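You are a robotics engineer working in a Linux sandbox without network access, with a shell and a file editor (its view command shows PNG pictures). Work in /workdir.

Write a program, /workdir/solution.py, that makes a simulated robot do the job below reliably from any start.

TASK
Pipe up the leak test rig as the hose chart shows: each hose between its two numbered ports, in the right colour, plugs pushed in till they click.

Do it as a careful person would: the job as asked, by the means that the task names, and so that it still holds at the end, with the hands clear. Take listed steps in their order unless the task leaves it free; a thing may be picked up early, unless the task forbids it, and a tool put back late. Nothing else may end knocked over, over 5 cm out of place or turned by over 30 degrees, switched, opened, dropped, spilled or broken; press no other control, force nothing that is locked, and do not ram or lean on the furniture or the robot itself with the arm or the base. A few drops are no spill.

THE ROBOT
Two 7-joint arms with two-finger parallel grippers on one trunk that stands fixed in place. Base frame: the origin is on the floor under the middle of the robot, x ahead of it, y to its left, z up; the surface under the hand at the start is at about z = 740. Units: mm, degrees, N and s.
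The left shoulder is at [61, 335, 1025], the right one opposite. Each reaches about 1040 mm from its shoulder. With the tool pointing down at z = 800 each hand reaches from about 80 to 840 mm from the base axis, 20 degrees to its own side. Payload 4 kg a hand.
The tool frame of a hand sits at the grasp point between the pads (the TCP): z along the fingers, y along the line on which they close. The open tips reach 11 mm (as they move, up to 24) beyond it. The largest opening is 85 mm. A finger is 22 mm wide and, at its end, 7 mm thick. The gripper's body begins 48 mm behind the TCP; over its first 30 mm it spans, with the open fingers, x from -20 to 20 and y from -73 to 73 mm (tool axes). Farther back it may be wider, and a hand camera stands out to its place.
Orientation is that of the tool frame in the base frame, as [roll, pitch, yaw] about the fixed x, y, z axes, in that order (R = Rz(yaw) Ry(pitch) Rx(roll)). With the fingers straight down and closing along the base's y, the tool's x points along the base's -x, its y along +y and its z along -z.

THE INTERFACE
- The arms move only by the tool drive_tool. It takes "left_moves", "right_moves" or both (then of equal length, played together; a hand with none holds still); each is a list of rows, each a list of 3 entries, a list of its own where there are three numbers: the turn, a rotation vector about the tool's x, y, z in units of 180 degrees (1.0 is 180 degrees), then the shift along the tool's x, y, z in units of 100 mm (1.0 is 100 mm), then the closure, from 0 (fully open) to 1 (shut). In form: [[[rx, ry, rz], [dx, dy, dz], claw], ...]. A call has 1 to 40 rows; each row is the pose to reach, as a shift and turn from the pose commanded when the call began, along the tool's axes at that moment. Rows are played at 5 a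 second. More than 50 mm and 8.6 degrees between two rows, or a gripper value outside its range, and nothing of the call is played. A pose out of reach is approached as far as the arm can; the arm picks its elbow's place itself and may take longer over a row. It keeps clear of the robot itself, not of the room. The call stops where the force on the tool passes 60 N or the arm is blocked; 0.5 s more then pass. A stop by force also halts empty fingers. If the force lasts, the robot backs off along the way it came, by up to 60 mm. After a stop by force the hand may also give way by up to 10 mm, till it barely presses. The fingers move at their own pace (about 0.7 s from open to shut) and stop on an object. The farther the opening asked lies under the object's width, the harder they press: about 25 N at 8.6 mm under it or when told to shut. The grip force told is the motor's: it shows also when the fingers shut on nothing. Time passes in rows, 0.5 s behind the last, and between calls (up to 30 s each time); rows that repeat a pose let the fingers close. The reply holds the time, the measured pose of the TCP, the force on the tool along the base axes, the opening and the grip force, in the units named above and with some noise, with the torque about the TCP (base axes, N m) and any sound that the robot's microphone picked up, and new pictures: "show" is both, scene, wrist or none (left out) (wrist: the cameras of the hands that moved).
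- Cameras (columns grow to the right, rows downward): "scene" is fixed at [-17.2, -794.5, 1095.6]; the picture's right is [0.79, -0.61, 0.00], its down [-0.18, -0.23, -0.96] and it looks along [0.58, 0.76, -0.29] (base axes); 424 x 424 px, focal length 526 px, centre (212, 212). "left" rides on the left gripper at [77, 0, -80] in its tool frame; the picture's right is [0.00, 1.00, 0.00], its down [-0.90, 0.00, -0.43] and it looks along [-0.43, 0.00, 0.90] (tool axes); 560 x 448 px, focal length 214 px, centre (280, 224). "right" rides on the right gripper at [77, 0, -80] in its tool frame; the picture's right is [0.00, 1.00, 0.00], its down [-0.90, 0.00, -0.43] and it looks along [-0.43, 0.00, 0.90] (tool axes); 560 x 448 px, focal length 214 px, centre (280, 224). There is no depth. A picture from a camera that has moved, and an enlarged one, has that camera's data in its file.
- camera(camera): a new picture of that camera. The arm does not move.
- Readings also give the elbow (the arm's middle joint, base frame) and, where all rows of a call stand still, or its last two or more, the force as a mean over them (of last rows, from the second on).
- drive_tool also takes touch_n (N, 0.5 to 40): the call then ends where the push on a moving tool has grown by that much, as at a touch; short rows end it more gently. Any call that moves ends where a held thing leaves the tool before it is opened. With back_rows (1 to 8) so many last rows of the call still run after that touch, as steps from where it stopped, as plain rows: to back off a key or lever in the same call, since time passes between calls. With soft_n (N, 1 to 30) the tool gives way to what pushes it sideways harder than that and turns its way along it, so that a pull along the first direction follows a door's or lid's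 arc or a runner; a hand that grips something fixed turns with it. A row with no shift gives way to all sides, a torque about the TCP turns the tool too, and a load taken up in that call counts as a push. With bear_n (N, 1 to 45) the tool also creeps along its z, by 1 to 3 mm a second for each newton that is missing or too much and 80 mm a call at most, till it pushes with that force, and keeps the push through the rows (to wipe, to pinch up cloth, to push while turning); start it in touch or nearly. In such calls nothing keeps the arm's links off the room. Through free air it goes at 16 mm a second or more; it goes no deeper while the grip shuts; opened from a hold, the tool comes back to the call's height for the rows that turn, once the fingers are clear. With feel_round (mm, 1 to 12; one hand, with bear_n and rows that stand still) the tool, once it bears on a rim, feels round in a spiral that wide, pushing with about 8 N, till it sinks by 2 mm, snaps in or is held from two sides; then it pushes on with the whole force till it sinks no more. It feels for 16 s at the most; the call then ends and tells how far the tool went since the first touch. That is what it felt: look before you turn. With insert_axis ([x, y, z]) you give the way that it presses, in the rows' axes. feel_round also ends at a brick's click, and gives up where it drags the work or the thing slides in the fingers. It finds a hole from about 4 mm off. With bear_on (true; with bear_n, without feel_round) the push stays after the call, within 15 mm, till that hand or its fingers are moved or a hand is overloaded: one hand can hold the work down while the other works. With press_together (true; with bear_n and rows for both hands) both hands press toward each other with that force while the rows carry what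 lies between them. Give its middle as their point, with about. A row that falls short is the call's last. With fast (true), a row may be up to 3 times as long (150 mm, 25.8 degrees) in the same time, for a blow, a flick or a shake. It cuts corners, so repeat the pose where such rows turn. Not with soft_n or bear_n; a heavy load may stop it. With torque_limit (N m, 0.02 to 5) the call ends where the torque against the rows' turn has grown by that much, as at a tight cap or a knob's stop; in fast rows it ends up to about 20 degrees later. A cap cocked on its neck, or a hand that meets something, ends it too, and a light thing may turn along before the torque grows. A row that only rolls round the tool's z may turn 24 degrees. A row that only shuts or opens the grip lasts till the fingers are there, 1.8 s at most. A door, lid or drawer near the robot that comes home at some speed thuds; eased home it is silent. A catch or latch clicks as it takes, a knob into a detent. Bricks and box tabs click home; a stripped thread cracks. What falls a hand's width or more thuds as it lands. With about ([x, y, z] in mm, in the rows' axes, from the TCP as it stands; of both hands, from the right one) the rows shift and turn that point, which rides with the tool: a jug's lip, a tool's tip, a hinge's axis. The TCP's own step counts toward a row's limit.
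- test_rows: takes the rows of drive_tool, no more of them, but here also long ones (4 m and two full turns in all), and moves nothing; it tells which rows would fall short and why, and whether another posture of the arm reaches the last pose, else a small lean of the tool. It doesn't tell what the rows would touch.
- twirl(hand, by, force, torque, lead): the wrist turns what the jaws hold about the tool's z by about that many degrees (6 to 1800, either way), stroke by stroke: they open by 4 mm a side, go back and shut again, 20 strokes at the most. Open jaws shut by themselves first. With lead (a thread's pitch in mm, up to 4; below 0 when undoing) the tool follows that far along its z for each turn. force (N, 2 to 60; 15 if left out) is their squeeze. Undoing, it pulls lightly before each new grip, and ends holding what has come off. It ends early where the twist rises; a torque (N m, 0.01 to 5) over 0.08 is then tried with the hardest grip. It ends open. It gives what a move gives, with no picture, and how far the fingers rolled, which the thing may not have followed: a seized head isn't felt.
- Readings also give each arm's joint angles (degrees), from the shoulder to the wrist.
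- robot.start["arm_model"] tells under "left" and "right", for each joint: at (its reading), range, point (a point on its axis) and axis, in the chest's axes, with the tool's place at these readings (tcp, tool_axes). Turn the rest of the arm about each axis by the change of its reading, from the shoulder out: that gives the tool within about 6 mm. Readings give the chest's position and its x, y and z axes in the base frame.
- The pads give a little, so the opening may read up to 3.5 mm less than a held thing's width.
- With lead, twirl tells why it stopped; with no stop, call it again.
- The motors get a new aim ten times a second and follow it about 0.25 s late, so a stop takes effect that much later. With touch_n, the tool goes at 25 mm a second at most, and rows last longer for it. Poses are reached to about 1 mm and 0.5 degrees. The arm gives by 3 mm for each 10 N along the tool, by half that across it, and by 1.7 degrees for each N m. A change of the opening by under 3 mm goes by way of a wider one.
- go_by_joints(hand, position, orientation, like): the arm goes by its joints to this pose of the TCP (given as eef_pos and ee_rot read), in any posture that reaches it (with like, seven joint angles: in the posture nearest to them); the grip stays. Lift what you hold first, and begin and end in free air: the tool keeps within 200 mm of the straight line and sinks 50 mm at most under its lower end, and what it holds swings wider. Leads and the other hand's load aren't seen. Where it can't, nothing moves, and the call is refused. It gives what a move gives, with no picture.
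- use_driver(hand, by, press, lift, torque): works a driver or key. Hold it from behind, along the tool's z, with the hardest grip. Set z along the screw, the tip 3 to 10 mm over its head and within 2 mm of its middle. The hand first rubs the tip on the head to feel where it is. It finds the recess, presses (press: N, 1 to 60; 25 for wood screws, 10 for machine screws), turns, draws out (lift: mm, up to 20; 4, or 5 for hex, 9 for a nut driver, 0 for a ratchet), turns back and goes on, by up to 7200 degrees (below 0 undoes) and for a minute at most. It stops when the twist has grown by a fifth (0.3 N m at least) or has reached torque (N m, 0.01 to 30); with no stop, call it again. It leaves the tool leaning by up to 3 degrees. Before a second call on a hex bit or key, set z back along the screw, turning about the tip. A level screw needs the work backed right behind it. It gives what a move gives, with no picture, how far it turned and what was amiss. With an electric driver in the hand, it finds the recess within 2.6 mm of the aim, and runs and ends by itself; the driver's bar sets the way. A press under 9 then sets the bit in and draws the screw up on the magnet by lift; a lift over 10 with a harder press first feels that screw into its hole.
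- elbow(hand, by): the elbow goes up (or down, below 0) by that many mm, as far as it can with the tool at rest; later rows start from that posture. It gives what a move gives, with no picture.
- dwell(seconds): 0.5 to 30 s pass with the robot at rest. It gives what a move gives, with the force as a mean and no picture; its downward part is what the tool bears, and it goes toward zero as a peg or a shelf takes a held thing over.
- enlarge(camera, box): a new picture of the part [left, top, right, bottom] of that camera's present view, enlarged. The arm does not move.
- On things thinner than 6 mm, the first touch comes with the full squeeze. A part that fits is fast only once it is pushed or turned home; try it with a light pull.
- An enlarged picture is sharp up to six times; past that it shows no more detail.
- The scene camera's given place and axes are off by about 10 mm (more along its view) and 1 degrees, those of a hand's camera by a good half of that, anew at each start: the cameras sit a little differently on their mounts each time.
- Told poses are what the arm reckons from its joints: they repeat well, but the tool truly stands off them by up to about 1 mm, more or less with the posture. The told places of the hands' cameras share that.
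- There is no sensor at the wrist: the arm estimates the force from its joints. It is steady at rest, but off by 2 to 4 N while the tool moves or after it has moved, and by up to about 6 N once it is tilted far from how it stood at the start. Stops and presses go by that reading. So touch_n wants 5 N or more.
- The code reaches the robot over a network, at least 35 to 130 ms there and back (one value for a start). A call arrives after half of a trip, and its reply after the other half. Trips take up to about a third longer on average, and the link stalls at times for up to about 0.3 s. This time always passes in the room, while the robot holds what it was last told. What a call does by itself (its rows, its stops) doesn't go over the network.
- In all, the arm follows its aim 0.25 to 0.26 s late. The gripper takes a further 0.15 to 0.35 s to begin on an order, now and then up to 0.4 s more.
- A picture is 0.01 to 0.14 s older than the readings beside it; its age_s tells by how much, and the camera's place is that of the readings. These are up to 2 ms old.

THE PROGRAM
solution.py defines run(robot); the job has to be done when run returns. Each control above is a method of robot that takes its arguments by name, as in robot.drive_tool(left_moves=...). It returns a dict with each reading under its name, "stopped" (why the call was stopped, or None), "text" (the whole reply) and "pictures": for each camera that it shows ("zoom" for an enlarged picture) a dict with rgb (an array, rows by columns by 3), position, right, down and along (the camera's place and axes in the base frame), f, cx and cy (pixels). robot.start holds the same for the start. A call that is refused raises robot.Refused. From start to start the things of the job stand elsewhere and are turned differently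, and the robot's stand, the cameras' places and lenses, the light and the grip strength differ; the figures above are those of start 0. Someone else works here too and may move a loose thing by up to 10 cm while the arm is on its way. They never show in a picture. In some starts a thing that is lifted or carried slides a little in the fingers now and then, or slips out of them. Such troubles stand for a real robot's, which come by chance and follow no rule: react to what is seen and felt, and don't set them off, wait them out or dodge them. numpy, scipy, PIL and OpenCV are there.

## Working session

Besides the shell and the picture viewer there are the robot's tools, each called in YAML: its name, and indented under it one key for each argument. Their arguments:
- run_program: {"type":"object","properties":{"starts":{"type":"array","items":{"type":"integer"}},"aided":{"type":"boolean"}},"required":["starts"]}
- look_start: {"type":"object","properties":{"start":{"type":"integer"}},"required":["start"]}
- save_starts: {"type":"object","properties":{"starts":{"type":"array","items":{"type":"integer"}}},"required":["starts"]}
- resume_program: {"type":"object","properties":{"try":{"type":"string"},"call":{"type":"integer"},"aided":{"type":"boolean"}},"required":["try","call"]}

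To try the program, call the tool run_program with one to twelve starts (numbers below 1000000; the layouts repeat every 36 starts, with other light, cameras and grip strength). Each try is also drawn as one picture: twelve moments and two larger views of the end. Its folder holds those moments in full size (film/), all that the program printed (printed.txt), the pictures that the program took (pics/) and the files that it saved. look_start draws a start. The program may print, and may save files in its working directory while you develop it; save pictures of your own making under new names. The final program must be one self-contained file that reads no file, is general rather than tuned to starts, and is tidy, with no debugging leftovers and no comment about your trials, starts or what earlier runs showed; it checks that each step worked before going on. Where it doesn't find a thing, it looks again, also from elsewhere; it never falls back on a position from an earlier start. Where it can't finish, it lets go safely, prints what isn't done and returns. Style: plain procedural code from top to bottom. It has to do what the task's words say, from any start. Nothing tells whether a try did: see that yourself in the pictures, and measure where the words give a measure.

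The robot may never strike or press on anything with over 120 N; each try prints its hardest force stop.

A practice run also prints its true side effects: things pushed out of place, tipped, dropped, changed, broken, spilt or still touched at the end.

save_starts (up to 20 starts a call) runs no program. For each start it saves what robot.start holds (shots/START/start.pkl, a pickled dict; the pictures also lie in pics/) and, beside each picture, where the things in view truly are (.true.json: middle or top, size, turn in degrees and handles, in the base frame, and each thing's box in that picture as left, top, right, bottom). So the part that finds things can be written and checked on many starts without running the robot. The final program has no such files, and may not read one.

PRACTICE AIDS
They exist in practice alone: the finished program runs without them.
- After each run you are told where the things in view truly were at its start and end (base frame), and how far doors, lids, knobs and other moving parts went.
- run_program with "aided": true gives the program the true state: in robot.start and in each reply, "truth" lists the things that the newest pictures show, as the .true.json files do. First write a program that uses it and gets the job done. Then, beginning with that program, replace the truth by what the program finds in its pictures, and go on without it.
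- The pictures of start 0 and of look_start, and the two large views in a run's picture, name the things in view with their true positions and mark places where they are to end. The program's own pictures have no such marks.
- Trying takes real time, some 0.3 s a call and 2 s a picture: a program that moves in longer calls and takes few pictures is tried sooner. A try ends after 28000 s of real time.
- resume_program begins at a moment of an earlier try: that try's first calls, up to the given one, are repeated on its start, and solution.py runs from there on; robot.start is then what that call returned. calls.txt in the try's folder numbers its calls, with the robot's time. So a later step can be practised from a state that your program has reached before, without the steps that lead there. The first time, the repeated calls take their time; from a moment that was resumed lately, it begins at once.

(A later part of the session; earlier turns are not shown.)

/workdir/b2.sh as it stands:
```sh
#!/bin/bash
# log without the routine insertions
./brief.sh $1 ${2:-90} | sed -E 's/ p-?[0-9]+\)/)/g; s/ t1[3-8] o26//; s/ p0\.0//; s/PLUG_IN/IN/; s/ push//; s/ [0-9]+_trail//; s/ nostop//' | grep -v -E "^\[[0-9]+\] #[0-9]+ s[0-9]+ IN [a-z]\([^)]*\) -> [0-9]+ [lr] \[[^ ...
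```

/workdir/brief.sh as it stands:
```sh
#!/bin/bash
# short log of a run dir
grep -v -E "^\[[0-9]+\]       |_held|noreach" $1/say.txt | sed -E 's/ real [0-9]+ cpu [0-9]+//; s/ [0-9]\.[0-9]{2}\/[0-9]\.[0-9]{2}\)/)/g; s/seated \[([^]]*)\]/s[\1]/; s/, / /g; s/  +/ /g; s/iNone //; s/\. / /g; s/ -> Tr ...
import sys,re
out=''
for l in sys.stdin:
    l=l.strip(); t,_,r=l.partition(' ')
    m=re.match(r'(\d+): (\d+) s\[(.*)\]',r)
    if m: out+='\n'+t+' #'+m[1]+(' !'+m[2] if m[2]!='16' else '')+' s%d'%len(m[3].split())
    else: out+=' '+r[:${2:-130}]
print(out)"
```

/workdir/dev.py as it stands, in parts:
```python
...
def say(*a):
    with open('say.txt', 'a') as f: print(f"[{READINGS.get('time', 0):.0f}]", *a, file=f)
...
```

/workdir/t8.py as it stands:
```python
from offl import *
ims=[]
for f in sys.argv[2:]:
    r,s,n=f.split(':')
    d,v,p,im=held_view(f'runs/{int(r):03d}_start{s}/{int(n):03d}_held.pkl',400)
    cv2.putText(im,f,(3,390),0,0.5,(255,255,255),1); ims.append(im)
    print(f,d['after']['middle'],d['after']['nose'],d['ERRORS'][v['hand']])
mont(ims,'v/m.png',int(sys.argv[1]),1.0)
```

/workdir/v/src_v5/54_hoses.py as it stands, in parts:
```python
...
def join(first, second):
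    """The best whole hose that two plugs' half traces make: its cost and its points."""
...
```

```bash
cd /workdir; for s in 108 112 116 117 121 126 129 134 136 139 141; do echo "== $s"; ./b2.sh runs/025_start$s 110 | grep -v -E "^\[[0-9]+\] #[0-9]+ s[0-9]+( UNWIND[^A-Z]*True \[\])*$" | grep -v -E "PARK [^A-Z]*trail True( UNWIND.*)?$" | grep -v -E " S -?[0-9.]+ F-?[0-9]+( short \{'[a-z]+': \(\[[23][0-9]\.0 [^A-Z]*)?( UNWIND.*)?$" | cut -c1-300; done
```

```text
== 108
 UNWIND right [79.0 18.0 116.0 127.0 162.0 -62.0 32.0] -> [-73.0 60.0 -122.0 124.0 48.0 95.0 102.0] True []
[190] #007 s2 IN y(161,153,9 y-10) -> 2 short {'left': ([260.0 668.0 240.0] [0.1 -205.4 0.4] 18.6 [-0.1 0.9 0.7]) 'right': ([260.0 -170.0 240.0] [-0.0 short {'left': ([260.0 668.0 240.0] [-0.8 -197.3 0.4] 17.6 [0.2 0.0 1.2])} ['left hand out of reach approached UNWIND left [-174.0 -3.0 -150.0 117.0 
== 112
 UNWIND right [58.0 14.0 55.0 112.0 167.0 -60.0 2.0] -> [-29.0 18.0 -54.0 110.0 16.0 60.0 149.0] True []
[46] #001 s0 PARK b(90,209,11 y2) b(97,236,10 y33) -> park False LAY_OUT b(90,209,11 y2) b(97,236,10 y33) [] l [166 188 15.] i12 y37 t20 o20 r-0.1 p25.6 w5.2 to [197 106 35.]
== 116
 UNWIND right [44.0 20.0 52.0 106.0 163.0 -63.0 14.0] -> [-27.0 20.0 -42.0 104.0 15.0 62.0 160.0] True []
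[471] #021 s8 IN b(172,-198,13 y-46) -> 7 -> plug_in False LAY_OUT b(158,-176,10 y-17) b(172,-198,13 y-46) [64.0 1.0] r [ 251 -120 12.] i17 y-44 t0 o20 r4.3 p3.8 w5.2 to [224 -43 32.]
== 117
 UNWIND right [44.0 20.0 52.0 106.0 163.0 -63.0 14.0] -> [-26.0 20.0 -41.0 103.0 15.0 62.0 160.0] True []
[98] #003 !15 s0
[113] #004 s0 LAY_OUT y(100,336,8 y11) y(104,355,9 y23) [331.0 3.0] l [155 335 22.] i6 y15 t0 o20 r4.7 p0.6 w4.7 to [169 326 32.]
== 121
 UNWIND right [49.0 12.0 52.0 114.0 169.0 -60.0 8.0] -> [-30.0 13.0 -42.0 112.0 10.0 59.0 163.0] True []
[434] #020 !15 s5
[451] #021 !15 s5
[467] #022 !15 s5 LAY_OUT b(217,190,9 y17) [] l [259 177 9.] i4 y17 t0 o20 r10.9 p7.6 w4.8 to [159 126 32.]
[543] #025 s6 IN b(109,121,10 y34) -> 6 -> plug_in False LAY_OUT b(87,85,11 y35) b(109,121,10 y34) [111.0 1.0] l [124 58 14.] i4 y35 t0 o20 r9.7 p8.8 w4.8 to [159 176 32.]
== 126
 UNWIND left [28.0 31.0 60.0 77.0 -26.0 87.0 -150.0] -> [-42.0 39.0 -69.0 74.0 36.0 90.0 157.0] True [] UNWIND right [-9.0 25.0 35.0 79.0 -14.0 80.0 -136.0] -> [-68.0 54.0 -95.0 76.0 55.0 102.0 167.0] True []
[120] #003 s0 IN y(90,355,9 y-124) -> 1 -> plug_in False LAY_OUT y(90,355,9 y-124) y(139,388,10 y-128) [332.0 3.0] l [111 423 8.] i4 y52 t0 o20 r9.2 p1.2 w5.1 to [159 325 32.]
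[163] #004 s0 IN y(118,283,10 y-85) -> 1 -> plug_in False LAY_OUT y(118,283,10 y-85) y(154,280,11 y-82) [332.0 4.0] l [123 329 12.] i4 y94 t0 o20 r9.6 p1.2 w5.1 to [159 325 32.]
[207] #005 !15 s0
[225] #006 !15 s0
[241] #007 !15 s0 LAY_OUT b(235,435,11 y-1) [] l [283 434 13.] i5 y3 t0 o20 r3.6 p10.8 w5.1 to [164 375 32.]
[330] #010 s0 IN y(148,274,9 y-70) -> 1 l [149 277 9.] y-47 t18 o30 r3.2 p5.5 -> False 0.0 CARRY FAILED 0.0 []
[358] #011 s0 IN y(130,284,10 y-52) -> 1 -> plug_in False LAY_OUT y(116,302,10 y-25) y(130,284,10 y-52) [332.0 8.0] l [208 341 16.] i15 y-26 t0 o20 r4.9 p3.6 w5.1 to [214 335 32.]
[402] #012 !15 s0
[418] #013 !15 s0
[433] #014 !15 s0 LAY_OUT b(232,229,9 y-4) [] l [276 232 8.] i4 y-4 t0 o20 r9.4 p9.4 w4.8 to [159 305 32.]
[558] #019 s2 PARK b(125,297,12 y3) b(125,274,7 y-5) -> park False LAY_OUT b(125,297,12 y3) b(125,274,7 y-5) [] l [172 291 27.] i5 y9 t0 o20 r3.4 p9.3 w5.1 to [164 375 32.]
== 129
 UNWIND right [33.0 10.0 43.0 114.0 172.0 -59.0 12.0] -> [-30.0 11.0 -32.0 112.0 7.0 58.0 173.0] True []
[95] #003 s0 PARK y(79,196,11 y40) y(61,152,10 y19) -> park False LAY_OUT y(79,196,11 y40) y(61,152,10 y19) [] l [114 169 22.] i4 y34 t0 o20 r8.9 p0.5 w5.1 to [159 286 32.]
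== 134

[79] #003 s0 IN y(107,400,8 y-33) -> 1 l [110 402 8.] y-13 t15 o30 r6.0 p1.8 w14.0 x 5.9 F-3 push x 5.1 F-1 push x 4.7 F-1 push x 5.0 F-2 push x 4.4 F0 push x 3.4 F-1 short {'left': ([37.0 331.0 64.0] [-1.5 0.6 1.2] 2.1 [-0.8 -1.0 -0.7])} [] short {'left': ([26.0 328.0 67.0] [-11.9 2.8 -1.3] 2.0 [-0
[536] #031 s8 IN b(129,-157,9 y-3) -> 7 -> plug_in False LAY_OUT b(129,-157,9 y-3) b(123,-180,10 y7) [64.0 1.0] r [ 174 -154 9.] i4 y-7 t0 o20 r5.0 p3.2 w5.2 to [ 159 -134 32.]
== 136
 UNWIND left [144.0 -20.0 114.0 111.0 21.0 62.0 141.0] -> [-30.0 23.0 -64.0 108.0 23.0 63.0 137.0] True [] UNWIND right [58.0 14.0 54.0 112.0 167.0 -60.0 2.0] -> [-32.0 19.0 -59.0 110.0 19.0 61.0 146.0] True []
[362] #016 !15 s5
[413] #019 s6 PARK r(74,-104,8 y-4) r(76,-87,12 y12) -> park False LAY_OUT r(74,-104,8 y-4) r(76,-87,12 y12) [] r [130 -97 25.] i6 y3 t0 o20 r4.5 p3.3 w5.2 to [169 -64 32.]
== 139

== 141
 UNWIND left [95.0 15.0 59.0 112.0 -14.0 61.0 150.0] -> [10.0 16.0 -47.0 109.0 14.0 60.0 117.0] True [] UNWIND right [79.0 18.0 116.0 128.0 162.0 -62.0 32.0] -> [-72.0 59.0 -121.0 124.0 47.0 95.0 102.0] True []
[188] #007 s2 IN y(96,143,9 y-29) -> 2 -> plug_in False LAY_OUT y(91,166,11 y-0) y(96,143,9 y-29) [289.0 1.0] l [185 193 16.] i15 y-29 t0 o20 r3.9 p3.8 w4.8 to [214 207 32.]
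[353] #014 s4 IN b(90,55,8 y-22) -> 5 -> plug_in False LAY_OUT b(93,35,9 y-9) b(90,55,8 y-22) [158.0 2.0] l [138 74 7.] i5 y-22 t0 o20 r3.9 p0.3 w4.8 to [164 157 33.]
```

```bash
cd /workdir; sed -n '/003_scene/,/_scene plugs 16 seated \[1\]/p' runs/025_start134/say.txt | grep -v "^\[[0-9]*\]       " | cut -c1-200 | head -32; python3 t8.py 4 25:134:4 25:134:5 25:134:7 25:134:10 2>&1 | tail -4
```

```text
[79] 003_scene plugs 16 seated [] real 197 cpu 18
[79] PLUG_IN y(107,400,8 y-33 p-0 1.39/0.66) -> 1
[79]    noreach left yaw -33 left hand would fall short: row 3, 4, 5, 6, 7 (row 3: joint 7 at its end (1 is at the shoulder); short by 12.0 mm and 1.0 degrees; another posture of 
[92]   grip left [110. 402.   8.] iNone yaw -13 tilt 15 open 30 room 6.0 price 1.8 -> True 14.0
[104]   004_held shift [ 9.8  4.1 -3.6] turn [19.2  5.1] sup 0.76 w 14.0
[108]   push x 5.9 F-3 
[109]   005_held shift [-1.6 -0.1 -2. ] turn [0.2 4. ] sup 0.85 w 14.0
[113]   push x 5.1 F-1 
[115]   006_held shift [-0.5  0.2 -0.5] turn [0.1 5.1] sup 0.83 w 14.0
[119]   push x 4.7 F-1 
[120]   007_held shift [-1.4 -0.2 -1.2] turn [0.  6.3] sup 0.80 w 14.0
[121]   008_held shift [-0.2  0.2 -0.2] turn [ 0.1 -0. ] sup 0.80 w 14.0
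[125]   push x 5.0 F-2 
[126]   009_held shift [-1.8  0.1 -1.2] turn [-0.   0.6] sup 0.68 w 14.0
[130]   push x 4.4 F0 
[132]   010_held shift [-1.6  0.2 -1. ] turn [0.4 1.8] sup 0.61 w 14.0
[137]   push x 3.4 F-1 
[138]   011_held shift [-1.9  0.2 -1. ] turn [0.3 8.6] sup 0.61 w 14.0
[141]   short {'left': ([37.0, 331.0, 64.0], [-1.5, 0.6, 1.2], 2.1, [-0.8, -1.0, -0.7])} []
[141]   012_held shift [-1.6 -0.2 -0.6] turn [-0.4 -0.2] sup 0.72 w 14.0
[142]   short {'left': ([26.0, 328.0, 67.0], [-11.9, 2.8, -1.3], 2.0, [-0.2, -1.1, -1.0])} ['left hand out of reach, approached as far as the arm can: row 1 (row 1: joint 7 at its end (1 is at the sho
[159] 013_scene plugs 16 seated [] real 360 cpu 25
[159] PLUG_IN y(89,333,8 y2 p0 1.41/0.83) -> 1
[172]   grip left [ 92. 333.   8.] iNone yaw 2 tilt 15 open 26 room 20.0 price 0.0 -> True 14.0
[184]   014_held shift [ 0.1 -0.6  0.1] turn [-0.2  2.5] sup 0.80 w 14.0
[188]   push S -1.6 F1 
[202] 015_scene plugs 16 seated [1] real 431 cpu 30
25:134:4 [-12.06  -0.52  27.29] [-0.99 -0.01  0.17] [ 0.    0.    0.    0.    0.    0.    0.   -1.36 -3.06 -0.99  0.52 -0.36 -0.18]
25:134:5 [-10.13  -0.58  28.94] [-0.99 -0.    0.1 ] [ 0.    0.    0.    0.    0.    0.    0.   -1.36 -3.06 -0.99  0.52 -0.36 -0.18]
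25:134:7 [-8.14 -0.49 30.58] [-1.  -0.  -0.1] [ 0.    0.    0.    0.    0.    0.    0.   -1.36 -3.06 -0.99  0.52 -0.36 -0.18]
25:134:10 [-4.73  0.09 33.25] [-0.99  0.01 -0.14] [ 0.    0.    0.    0.    0.    0.    0.   -1.36 -3.06 -0.99  0.52 -0.36 -0.18]
```

View /workdir/v/m.png

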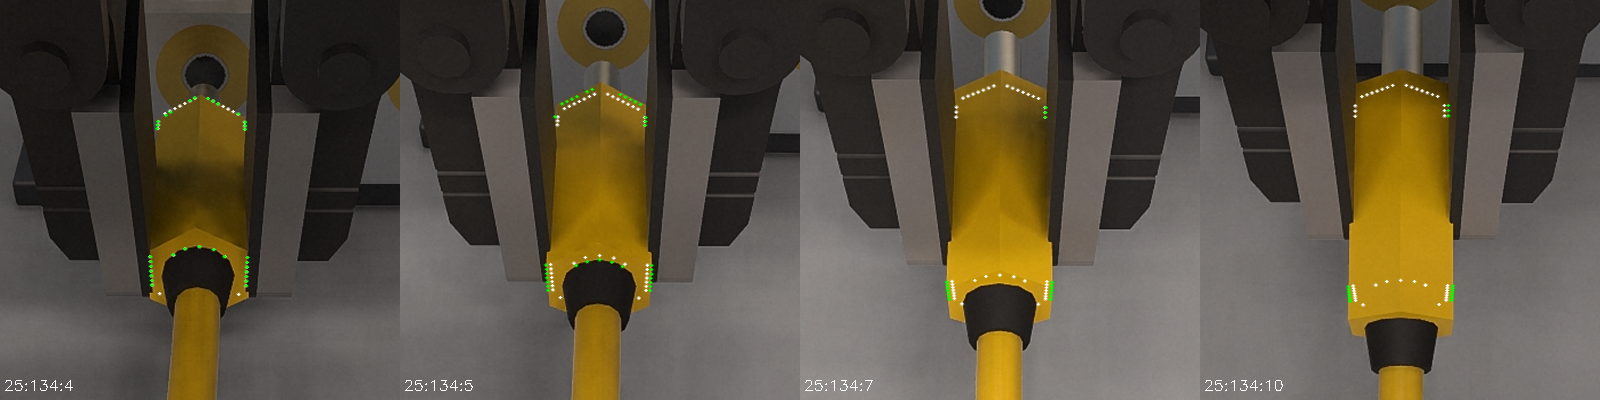

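```bash
cd /workdir; python3 - <<'E'
import glob,re,collections
C=collections.Counter(); rows=[]
for f in sorted(glob.glob('runs/02[145]_*/say.txt')):
    for blk in open(f).read().split('PLUG_IN')[1:]:
        blk=blk.split('_scene')[0]
        P=re.findall(r'push (S|x) (-?[\d.]+)',blk)
        if not P: continue
        C[(len(P),P[-1][0])]+=1
        if len(P)>1 or P[-1][0]=='x':
            g=re.search(r'grip \w+ \[.*?\] iNone (.*?) ->',blk); h=re.findall(r'held shift (\[.*?\]) turn (\[.*?\]) sup (\S+)',blk)
            rows.append((f.split('/')[1],g[1],h[0],' '.join(a+b for a,b in P)))
print(sorted(C.items()))
for r in rows: print(*r)
E
```

```text
[((1, 'S'), 519), ((2, 'S'), 4), ((4, 'S'), 1), ((6, 'S'), 1), ((6, 'x'), 1), ((7, 'x'), 3)]
021_start10 yaw -30 tilt 18 open 30 room 17.8 price 1.8 ('[-0.5  0.8 -0.3]', '[19.8  0.4]', '0.88') x16.6 x15.6 x16.7 S2.5
021_start16 yaw -4 tilt 15 open 26 room 10.5 price 0.0 ('[-0.4 -0.5 -0.5]', '[-0.1  4.1]', '0.85') x14.0 S1.9
021_start16 yaw -21 tilt 9 open 26 room 4.1 price 1.7 ('[-0.8  3.1 -0.9]', '[  7.6 -10.8]', '0.84') x13.6 x13.6 x13.9 x13.9 x13.4 S-0.2
024_start18 yaw -46 tilt 17 open 20 room 0.1 price 9.3 ('[0.6 1.3 0.8]', '[0.6 3.6]', '0.88') x14.5 x13.9 x13.0 x5.0 x13.1 x12.3 x12.5
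024_start22 yaw -28 tilt 20 open 20 room 2.9 price 7.6 ('[0.8 1.5 1.9]', '[4.9 4.7]', '0.51') x-7.1 x3.0 x2.7 x13.2 x13.9 x14.1 x14.2
024_start27 yaw -59 tilt 14 open 26 room 19.9 price 0.0 ('[0.1 0.6 0.2]', '[0.9 2.8]', '0.73') x13.2 S2.2
024_start27 yaw -61 tilt 16 open 26 room 20.0 price 0.0 ('[0.6 0.4 0.8]', '[0.5 1.1]', '0.85') x13.9 S3.0
024_start33 yaw 27 tilt 16 open 26 room 11.2 price 0.0 ('[-0.6  0.3 -0.7]', '[0.1 8.7]', '0.85') x11.9 x3.2 x15.2 x3.8 x14.8 x14.6 x14.9
025_start126 yaw -10 tilt 16 open 20 room 0.5 price 8.7 ('[0.8 0.9 1. ]', '[1.1 4.8]', '0.80') x12.8 S-1.0
025_start134 yaw -13 tilt 15 open 30 room 6.0 price 1.8 ('[ 9.8  4.1 -3.6]', '[19.2  5.1]', '0.76') x5.9 x5.1 x4.7 x5.0 x4.4 x3.4
```

```bash
cd /workdir; python3 tv.py 5 25:126:1,3,4,7,8,10,11,14,15,17:330:165; ./brief.sh runs/025_start126 70 | head -18 | cut -c1-260
```

```text
 UNWIND left [28.0 31.0 60.0 77.0 -26.0 87.0 -150.0] -> [-42.0 39.0 -69 UNWIND right [-9.0 25.0 35.0 79.0 -14.0 80.0 -136.0] -> [-68.0 54.0 -9
[73] #001 s0 PARK b(163,238,10 y-22 p2) b(150,274,10 y-22 p-1) l [328 311 15.] i32 y93 t30 o20 r4.0 p1.0 w5.1 to [416 413 34.] trail True 002_trail
[120] #003 s0 PLUG_IN y(90,355,9 y-124 p-3) -> 1 -> plug_in False LAY_OUT y(90,355,9 y-124 p-3) y(139,388,10 y-128 p3) [332.0 3.0] l [111 423 8.] i4 y52 t0 o20 r9.2 p1.2 w5.1 to [159 325 32.]
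[163] #004 s0 PLUG_IN y(118,283,10 y-85 p-3) -> 1 -> plug_in False LAY_OUT y(118,283,10 y-85 p-3) y(154,280,11 y-82 p-0) [332.0 4.0] l [123 329 12.] i4 y94 t0 o20 r9.6 p1.2 w5.1 to [159 325 32.]
[207] #005 !15 s0
[225] #006 !15 s0
[241] #007 !15 s0 LAY_OUT b(235,435,11 y-1 p1) [] l [283 434 13.] i5 y3 t0 o20 r3.6 p10.8 w5.1 to [164 375 32.]
[286] #008 s0 PARK b(112,380,11 y6 p-1) b(110,271,12 y-18 p-8) l [290 328 13.] i34 y95 t30 o20 r4.4 p1.1 w5.1 to [415 258 34.] trail True 009_trail
[330] #010 s0 PLUG_IN y(148,274,9 y-70 p-3) -> 1 l [149 277 9.] y-47 t18 o30 r3.2 p5.5 -> False 0.0 CARRY FAILED 0.0 []
[358] #011 s0 PLUG_IN y(130,284,10 y-52 p1) -> 1 -> plug_in False LAY_OUT y(116,302,10 y-25 p2) y(130,284,10 y-52 p1) [332.0 8.0] l [208 341 16.] i15 y-26 t0 o20 r4.9 p3.6 w5.1 to [214 335 32.]
[402] #012 !15 s0
[418] #013 !15 s0
[433] #014 !15 s0 LAY_OUT b(232,229,9 y-4 p0) [] l [276 232 8.] i4 y-4 t0 o20 r9.4 p9.4 w4.8 to [159 305 32.]
[471] #015 s0 PLUG_IN y(82,332,10 y9 p-0) -> 1 l [ 81 332 10.] y6 t19 o20 r0.6 p8.5 w14.4 push S 1.2 F-1
[517] #017 s1 PLUG_IN y(104,203,10 y-52 p3) -> 3 l [108 209 9.] y-46 t30 o20 r3.2 p6.5 w14.1 push S 1.1 F-1
[558] #019 s2 PARK b(125,297,12 y3 p-11) b(125,274,7 y-5 p2) -> park False LAY_OUT b(125,297,12 y3 p-11) b(125,274,7 y-5 p2) [] l [172 291 27.] i5 y9 t0 o20 r3.4 p9.3 w5.1 to [164 375 32.]
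[600] #020 s2 PARK b(112,376,9 y1 p3) b(120,278,10 y-15 p1) l [294 345 4.] i34 y91 t30 o20 r6.9 p0.1 w4.8 to [415 373 38.] trail True 021_trail
[645] #022 s2 PLUG_IN y(115,179,9 y-8 p-1) -> 2 l [118 180 9.] y-8 t14 o26 r10.8 p0.0 w14.1 push S 1.0 F-4
```

View /workdir/v/m.png

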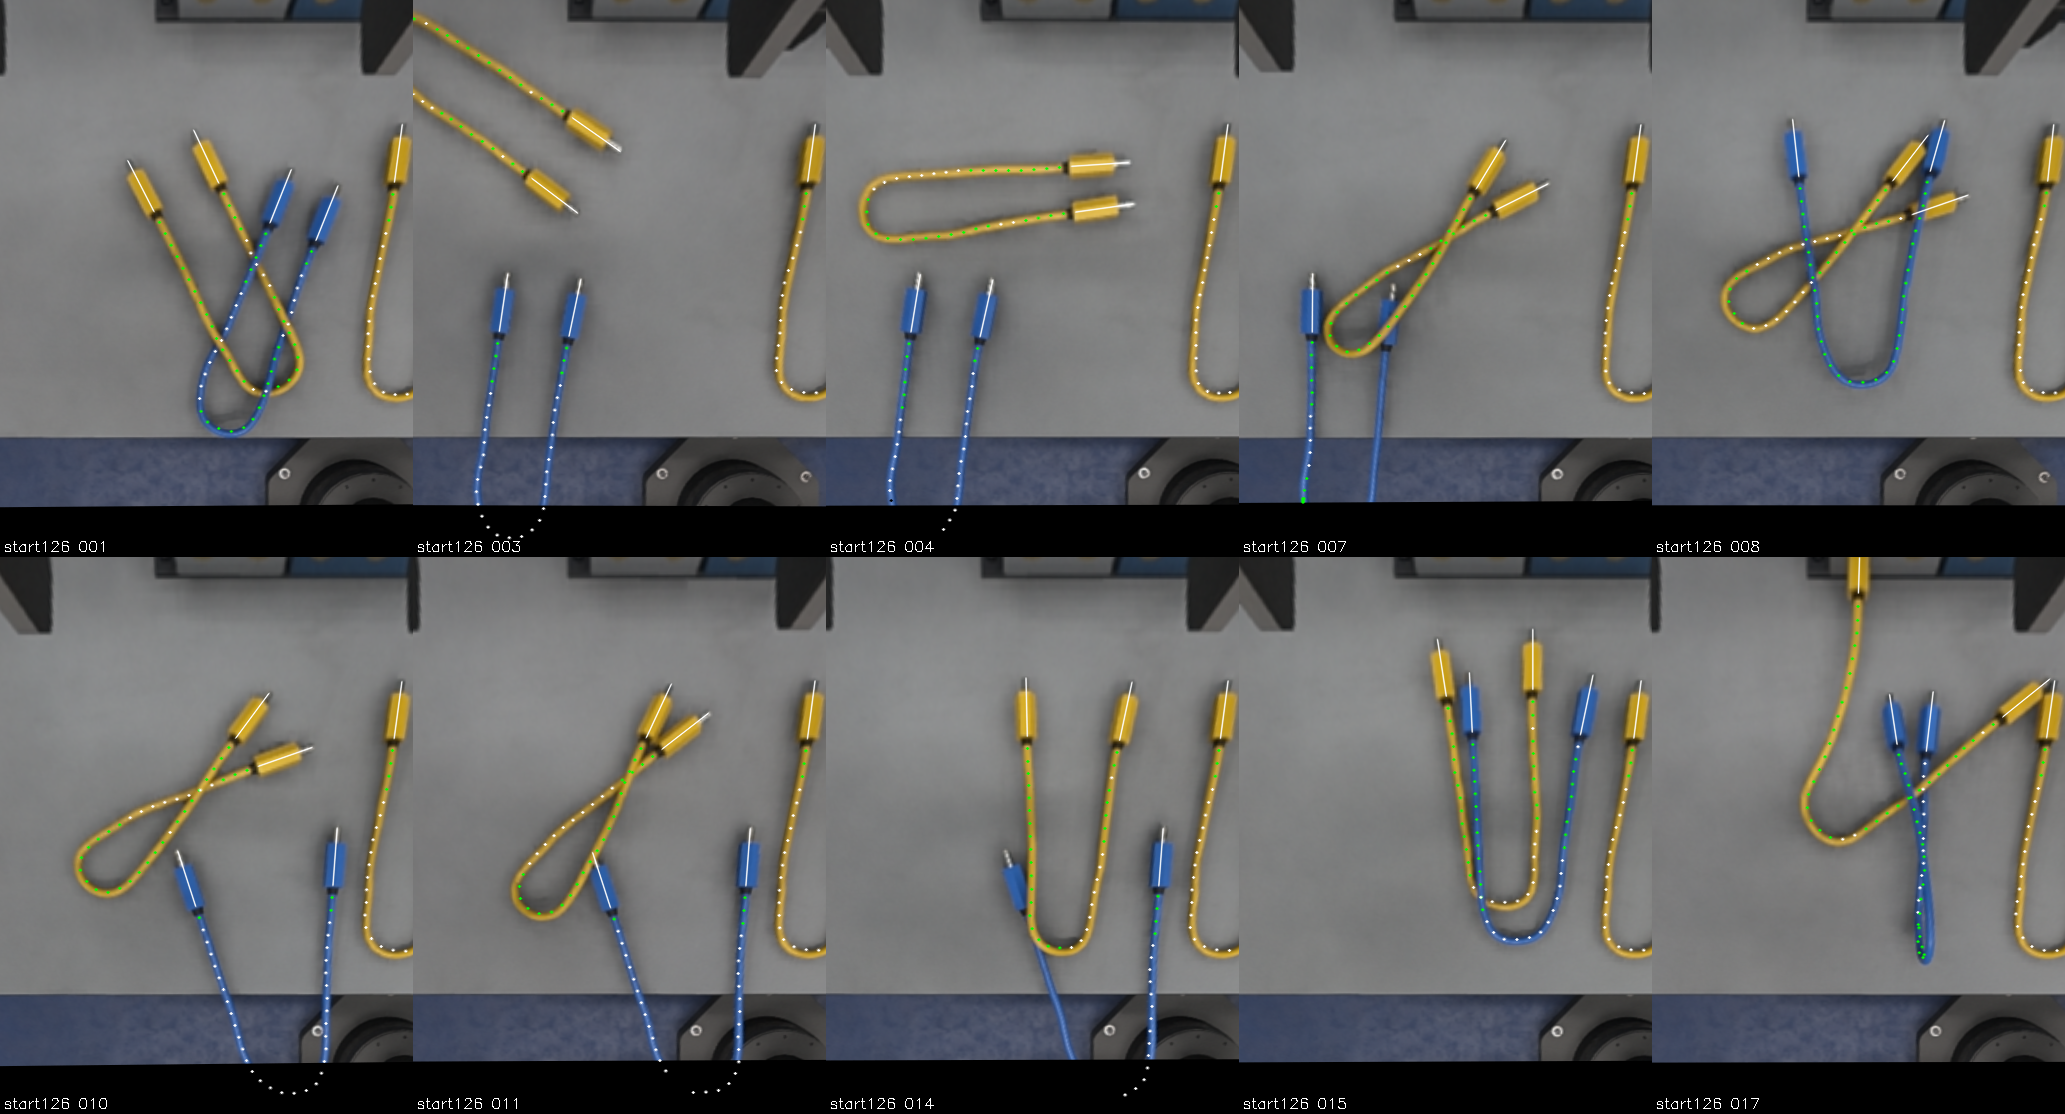

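```bash
cd /workdir; ls; wc -l src/*.py; cat mk.sh; cat dev.py; cat src/00_head.py src/10_motion.py
```

```text
b2.sh
base.py
brief.sh
cal0.py
cal_0_left.pkl
cal_0_right.pkl
cal_4_left.pkl
cal_4_right.pkl
cal_9_left.pkl
cal_9_right.pkl
dev.py
e1.py
e2.py
e3.py
e4.py
e5.py
e6.py
e7.py
last.sh
mk.sh
mont.py
offl.py
pics
runs
shots
show.py
solution.py
src
start0
t1.py
t10.py
t11.py
t12.py
t13.py
t14.py
t15.py
t16.py
t17.py
t18.py
t2.py
t3.py
t4.py
t5.py
t6.py
t7.py
t8.py
t9.py
t9b.py
t_cal.py
top.py
tr.py
tv.py
v
vis0.py
x1.py
x2.py
x3.py
xr.py
   72 src/00_head.py
  101 src/10_motion.py
  100 src/20_camera.py
  171 src/30_rig.py
   63 src/40_chart.py
   52 src/50_survey.py
  150 src/52_plugs.py
   81 src/54_hoses.py
   72 src/56_scene.py
  147 src/60_grasps.py
  146 src/70_handling.py
  216 src/80_steps.py
  143 src/90_job.py
 1514 total
#!/bin/bash
cd /workdir; cat src/*.py dev.py "$@" > solution.py; python3 -m pyflakes solution.py 2>/dev/null; python3 -c "import ast;ast.parse(open('solution.py').read())"


# ---- development hooks
import os as _os, pickle as _pickle, time as _time
np.set_printoptions(precision=1, suppress=True, linewidth=200)
_T0 = _time.time()
def say(*a):
    with open('say.txt', 'a') as f: print(f"[{READINGS.get('time', 0):.0f}]", *a, file=f)
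def pack(v):
    w = {k: v[k] for k in ('hand', 'grey', 'lines', 'told', 'f', 'centre')}; w['tool'] = tool_pose(v['hand'])
    w['png'] = cv2.imencode('.png', np.clip(v['rgb'] * v['grey'] + .5, 0, 255).astype(np.uint8))[1]
    return w
_N = [0]
def keep(name, views=(), **more):
    _N[0] += 1
    name = '%03d_%s' % (_N[0], name)
    _pickle.dump(dict(views=[pack(v) for v in views], ERRORS=ERRORS, RIG=RIG, time=READINGS.get('time'), **more), open(name + '.pkl', 'wb'))
    return name
def _extra():
    return [l[:150] for l in READINGS['text'].split('\n') if not l.startswith(('left_', 'right_', 'chest', 'time')) and 'joints allow' not in l and l.strip()]
_move_hands = move_hands
def move_hands(robot, goals, *a, **k):
    ok = _move_hands(robot, goals, *a, **k)
    if k.get('touch_n', 0) > 15:
        h = next(iter(goals)); say('  push', 'S' if 'snap' in READINGS['text'] else 'x', round(float((goals[h][-1][0] - tool_pose(h)[0]) @ RIG['ahead']) - 16, 1), 'F%.0f' % READINGS[h + '_ft_force'][0], '' if READINGS['stopped'] else 'nostop')
    elif not ok:
        say('  short', {h: (np.round(bench_place(g[0]) if RIG else g[0]).tolist(), (tool_pose(h)[0] - g[0]).round(1).tolist(), round(float(angle_between(tool_pose(h)[1], g[1])), 1), READINGS[h + '_ft_force']) for h, g in ((h, p[-1]) for h, p in goals.items())}, _extra())
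    elif 'heard' in READINGS['text']: say('  heard', _extra())
    return ok
def pl(p):
    b = bench_place(p['middle'])
    return f"{p['colour'][0]}({b[0]:.0f},{b[1]:.0f},{b[2]:.0f} y{heading(p['nose']):.0f} p{np.degrees(np.arcsin(p['nose'][2])):.0f} {p['score']:.2f}/{p['support']:.2f})" if 'port' not in p else f"{p['colour'][0]}#{p['port'] + 1}(out{p['out']:.1f} {p['score']:.2f}/{p['support']:.2f})"
_understand = understand
def understand(views, links, before=None):
    sc = _understand(views, links, before)
    name = keep('scene', views, scene={k: v for k, v in sc.items() if k != 'views'}, links=links)
    say(name, 'plugs', len(sc['plugs']), 'seated', [p + 1 for p in sc['seated']], f'real {_time.time() - _T0:.0f} cpu {_time.process_time():.0f}')
    for h in sc['hoses']:
        if not all(p['still'] for p in h['plugs']): say('     ', _hs(h), f"m{h['margin']:.0f}")
    return sc
_inspect_held = inspect_held
def inspect_held(robot, hand, held, grey):
    new, view = _inspect_held(robot, hand, held, grey)
    name = keep('held', [view], before=held, after=new)
    fr = plug_axes(held['nose'], np.cross(held['nose'], [0, 1, 0]))
    say(' ', name, 'shift', (new['middle'] - held['middle']) @ fr, 'turn', np.degrees(new['nose'] @ fr)[1:], f"sup {new['support']:.2f} w {READINGS[hand + '_grip_width']}")
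    return new, view
_grip = grip
def grip(robot, hand, grasp):
    w = _grip(robot, hand, grasp)
    ax = grasp['axes']
    say('  grip', hand, np.round(bench_place(grasp['point'])), f"i{grasp.get('index')} yaw {heading(np.cross(ax[:, 1], UP)):.0f} tilt {np.degrees(np.arccos(min(1, -ax[2, 2]))):.0f} open {grasp['opening']} room {grasp['room']:.1f} price {grasp['price']:.1f} -> {w} {READINGS[hand + '_grip_width']}")
    return w
_is_still_there = is_still_there
def is_still_there(robot, hand, grasp):
    ok = _is_still_there(robot, hand, grasp)
    if not ok: say('  NOT THERE', keep('hover', [look(robot, hand)], grasp=grasp))
    return ok
_in_reach = in_reach
def in_reach(robot, hand, poses):
    class R:
        Refused = robot.Refused
        def test_rows(self, **k):
            try: r = robot.test_rows(**k)
            except robot.Refused as e:
                say('   refused', str(e)[:200]); raise
            if 'short' in r['text']: say('   noreach', hand, f"yaw {heading(np.cross(poses[0][1][:, 1], UP)):.0f}", r['text'][:150].replace('\n', ' '))
            return r
    return _in_reach(R(), hand, poses)
def _wrap(name, tell):
    f = globals()[name]
    def g(robot, *a):
        say(name.upper(), tell(*a)); r = f(robot, *a)
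        if not r: say('  ->', name, r)
        return r
    globals()[name] = g
_hs = lambda h: ' '.join(pl(p) for p in h['plugs'])
_wrap('plug_in', lambda sc, p, port, landing=None: f"{pl(p)} -> {port + 1}")
_wrap('unplug', lambda sc, p: pl(p))
_wrap('park', lambda sc, h, b: _hs(h))
_wrap('lay_out', lambda sc, h, *a: _hs(h) + ' ' + str(np.round(a).tolist()))
_wrap('lay_open', lambda sc, h, p: pl(p))
_row_in = row_in
def row_in(views, rows):
    ports = _row_in(views, rows)
    keep('cal', views, rows=rows); say('CAL', len(ports), ports.mean(0), *[np.round(ERRORS[h], 2).tolist() for h in HANDS])
    return ports
_unwind = unwind
def unwind(robot, hand, pose):
    a = np.round(READINGS[hand + '_joint angles']).tolist(); _unwind(robot, hand, pose)
    say('  UNWIND', hand, a, '->', np.round(READINGS[hand + '_joint angles']).tolist(), has_arrived(hand, pose), _extra())
_carry = carry
def carry(robot, plan):
    ok = _carry(robot, plan)
    if ok and plan[1].get('index'): say('  to', np.round(bench_place(plan[2][-1][0])))
    if not ok: say('  CARRY FAILED', READINGS[plan[0] + '_grip_width'], _extra())
    return ok
def snap(robot, name, box=None):
    r = robot.enlarge(camera='scene', box=box)['pictures']['zoom'] if box else robot.camera(camera='scene')['pictures']['scene']
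    _N[0] += 1
    cv2.imwrite('%03d_%s.png' % (_N[0], name), np.asarray(r['rgb'])[..., ::-1])
_plugs_are_inboard = plugs_are_inboard
def plugs_are_inboard(robot, hand, scene, hose):
    global look
    real = look; got = []
    look = lambda r, h: (got.append(real(r, h)), got[0])[1]
    ok = _plugs_are_inboard(robot, hand, scene, hose)
    look = real
    say('  trail', ok, keep('trail', got, scene={k: v for k, v in scene.items() if k != 'views'}, k=[h is hose for h in scene['hoses']].index(True)))
    return ok
"""Pipe up the leak test rig as its hose chart shows."""
import contextlib
import itertools

import cv2
import numpy as np
from scipy import ndimage
from scipy.optimize import least_squares
from scipy.spatial import cKDTree
from scipy.spatial.transform import Rotation

HANDS = ("left", "right")
SIDE = {"left": 1, "right": -1}
OTHER = {"left": "right", "right": "left"}
SHOULDER = {hand: np.array([61.0, 335.0 * SIDE[hand], 1025.0]) for hand in HANDS}
EASY_POSTURE = [-5, 25, -40, 82, 20, 84, 145]   # joint angles that leave either arm room to work
COLOURS = ("red", "blue", "yellow")
UP = np.array([0.0, 0.0, 1.0])

TABLE = 740.0         # height of the bench top
EDGE = 336.0          # from the rig's face to the bench's front edge
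PORTS = 16
PORT_HEIGHT = 31.0    # of the ports' axes over the bench
RING = 8.5            # outer radius of a port's brass ring
HOLE = 3.5            # radius of a port's hole

BODY = 16.0           # from a plug's middle to either end of its hexagonal body
CORNER = 8.25         # from a plug's axis to the edges of its body
NOSE = 14.0           # length of the metal nose in front of the body
CONE = 8.0            # length of the black cone behind the body
HOSE_RADIUS = 3.0
HOSE_LENGTH = 343.0   # from cone to cone

TIPS = 24.3           # how far the nearly shut fingers reach beyond the TCP
LEAN = 15.0           # of the hand towards the hose, for reach and a view of the port
LOOP_DEPTH = 175.0    # a fitted hose covers what lies nearer to the rig than this

READINGS = {}                                   # the newest readings of the robot
OPENING = {hand: 85.0 for hand in HANDS}        # the opening last asked of each hand
ERRORS = {hand: np.zeros(13) for hand in HANDS}  # of the joints (degrees), the camera's place (mm) and its turn
MISSED = []                                     # places where a grip came to nothing
CLICKED = set()                                 # the ports whose plugs were heard to click
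RIG = {}                                        # ports, and the axes 'ahead' and 'left'


class Unfinished(Exception):
    """The job cannot be carried on."""


def unit(v):
    return v / np.linalg.norm(v, axis=-1, keepdims=True)


def heading(v):
    return np.degrees(np.arctan2(v[1], v[0]))


def level(yaw):
    return np.array([np.cos(np.radians(yaw)), np.sin(np.radians(yaw)), 0.0])


def turn(vector):
    """Rotation matrix of a rotation vector in degrees."""
    return cv2.Rodrigues(np.radians(vector))[0]


def angle_between(a, b):
    return np.degrees(Rotation.from_matrix(a.T @ b).magnitude())


def at_height(place, height):
    return np.array([place[0], place[1], TABLE + height])


# ---------------------------------------------------------------- moving

def attitude(yaw=0.0, lean=0.0, roll=0.0):
    """Tool axes of a hand that points down, with its tips swung towards yaw by lean."""
    swing = Rotation.from_euler("xyz", [roll, -lean, yaw], degrees=True).as_matrix()
    return swing @ np.diag([-1.0, 1.0, -1.0])


def joint_lines(hand):
    """The line on which each joint of an arm now turns: its direction and its moment about the origin."""
    model = READINGS["arm_model"][hand]
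    place, axes, lines = np.array(READINGS["chest position"]), np.array(READINGS["chest axes"]).T, []
    for point, axis, angle in zip(np.array(model["point"]), np.array(model["axis"]),
                                  np.subtract(READINGS[hand + "_joint angles"], model["at"])):
        lines.append([*axes @ axis, *np.cross(place + axes @ point, axes @ axis)])
        place, axes = place + axes @ (point - turn(angle * axis) @ point), axes @ turn(angle * axis)
    return np.array(lines)


def trued(pose, lines, errors):
    """A pose that an arm has reckoned from its joints, set right for the errors of their readings."""
    twist = errors[:7] @ lines
    swing = turn(twist[:3])
    return swing @ pose[0] + np.radians(twist[3:]), swing @ pose[1]


def tool_pose(hand):
    axes = Rotation.from_euler("xyz", READINGS[hand + "_ee_rot"], degrees=True).as_matrix()
    return trued((READINGS[hand + "_eef_pos"], axes), joint_lines(hand), ERRORS[hand])


def row_count(start, goal, step):
    return int(np.ceil(max(np.linalg.norm(goal[0] - start[0]) / step,
                           angle_between(start[1], goal[1]) / 8.2, 0.01)))


def rows_through(hand, path, counts):
    """Rows that lead from the present pose through the poses of path, counts[i] to each."""
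    origin, frame = last = tool_pose(hand)
    claw = float(np.clip(1 - OPENING[hand] / 85, 0, 1))
    rows = []
    for pose, count in zip(path, counts):
        swing = Rotation.from_matrix(last[1].T @ pose[1]).as_rotvec(degrees=True)
        for part in np.arange(1, count + 1) / count:
            place = last[0] + part * (pose[0] - last[0])
            spin = Rotation.from_matrix(frame.T @ last[1] @ turn(part * swing)).as_rotvec()
            rows.append([(spin / np.pi).tolist(), (frame.T @ (place - origin) / 100).tolist(), claw])
        last = pose
    return rows


def eased(rows):
    """The rows averaged over a second, which is about one swing of a hanging hose."""
    values = np.array([[0] * 6] * 2 + [row[0] + row[1] for row in rows + rows[-1:] * 2])
    values = ndimage.uniform_filter1d(values, 5, axis=0, mode="nearest")
    return [[row[:3], row[3:], rows[0][2]] for row in values.tolist()]


def has_arrived(hand, pose):
    place, axes = tool_pose(hand)
    return np.linalg.norm(place - pose[0]) < 8 and angle_between(axes, pose[1]) < 2.5


def move_hands(robot, paths, step=48.0, rest=0, ease=False, **options):
    """Move each hand through the poses of its path, together. True if all arrive."""
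    legs = [zip([tool_pose(hand)] + path, path) for hand, path in paths.items()]
    counts = [max(row_count(*leg, step) for leg in together) for together in zip(*legs)]
    moves = {}
    for hand, path in paths.items():
        rows = rows_through(hand, path, counts)
        moves[hand + "_moves"] = ((eased(rows[:36]) if ease else rows[:36]) + rows[:36][-1:] * rest)[:40]
    READINGS.update(robot.drive_tool(**moves, **options))
    if sum(counts) > 36 and not READINGS["stopped"]:
        passed = np.sum(np.cumsum(counts) <= 36)
        return move_hands(robot, {hand: path[passed:] for hand, path in paths.items()}, step, rest, ease, **options)
    return not READINGS["stopped"] and all(has_arrived(hand, path[-1]) for hand, path in paths.items())


def move(robot, hand, *poses, **options):
    return move_hands(robot, {hand: list(poses)}, **options)


def is_wound(hand):
    return np.abs(np.subtract(READINGS[hand + "_joint angles"], EASY_POSTURE)).max() > 95


def unwind(robot, hand, pose):
    """Go to a pose in free air by the joints, into the posture nearest to the easy one."""
    angles = Rotation.from_matrix(pose[1]).as_euler("xyz", degrees=True)
    with contextlib.suppress(robot.Refused):
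        READINGS.update(robot.go_by_joints(hand=hand, position=pose[0].tolist(), orientation=angles.tolist(),
                                           like=EASY_POSTURE))


def set_opening(robot, hand, opening):
    """Open or shut the fingers where the hand is; gives the opening that results."""
    OPENING[hand] = opening
    move(robot, hand, tool_pose(hand))
    return READINGS[hand + "_grip_width"]
```

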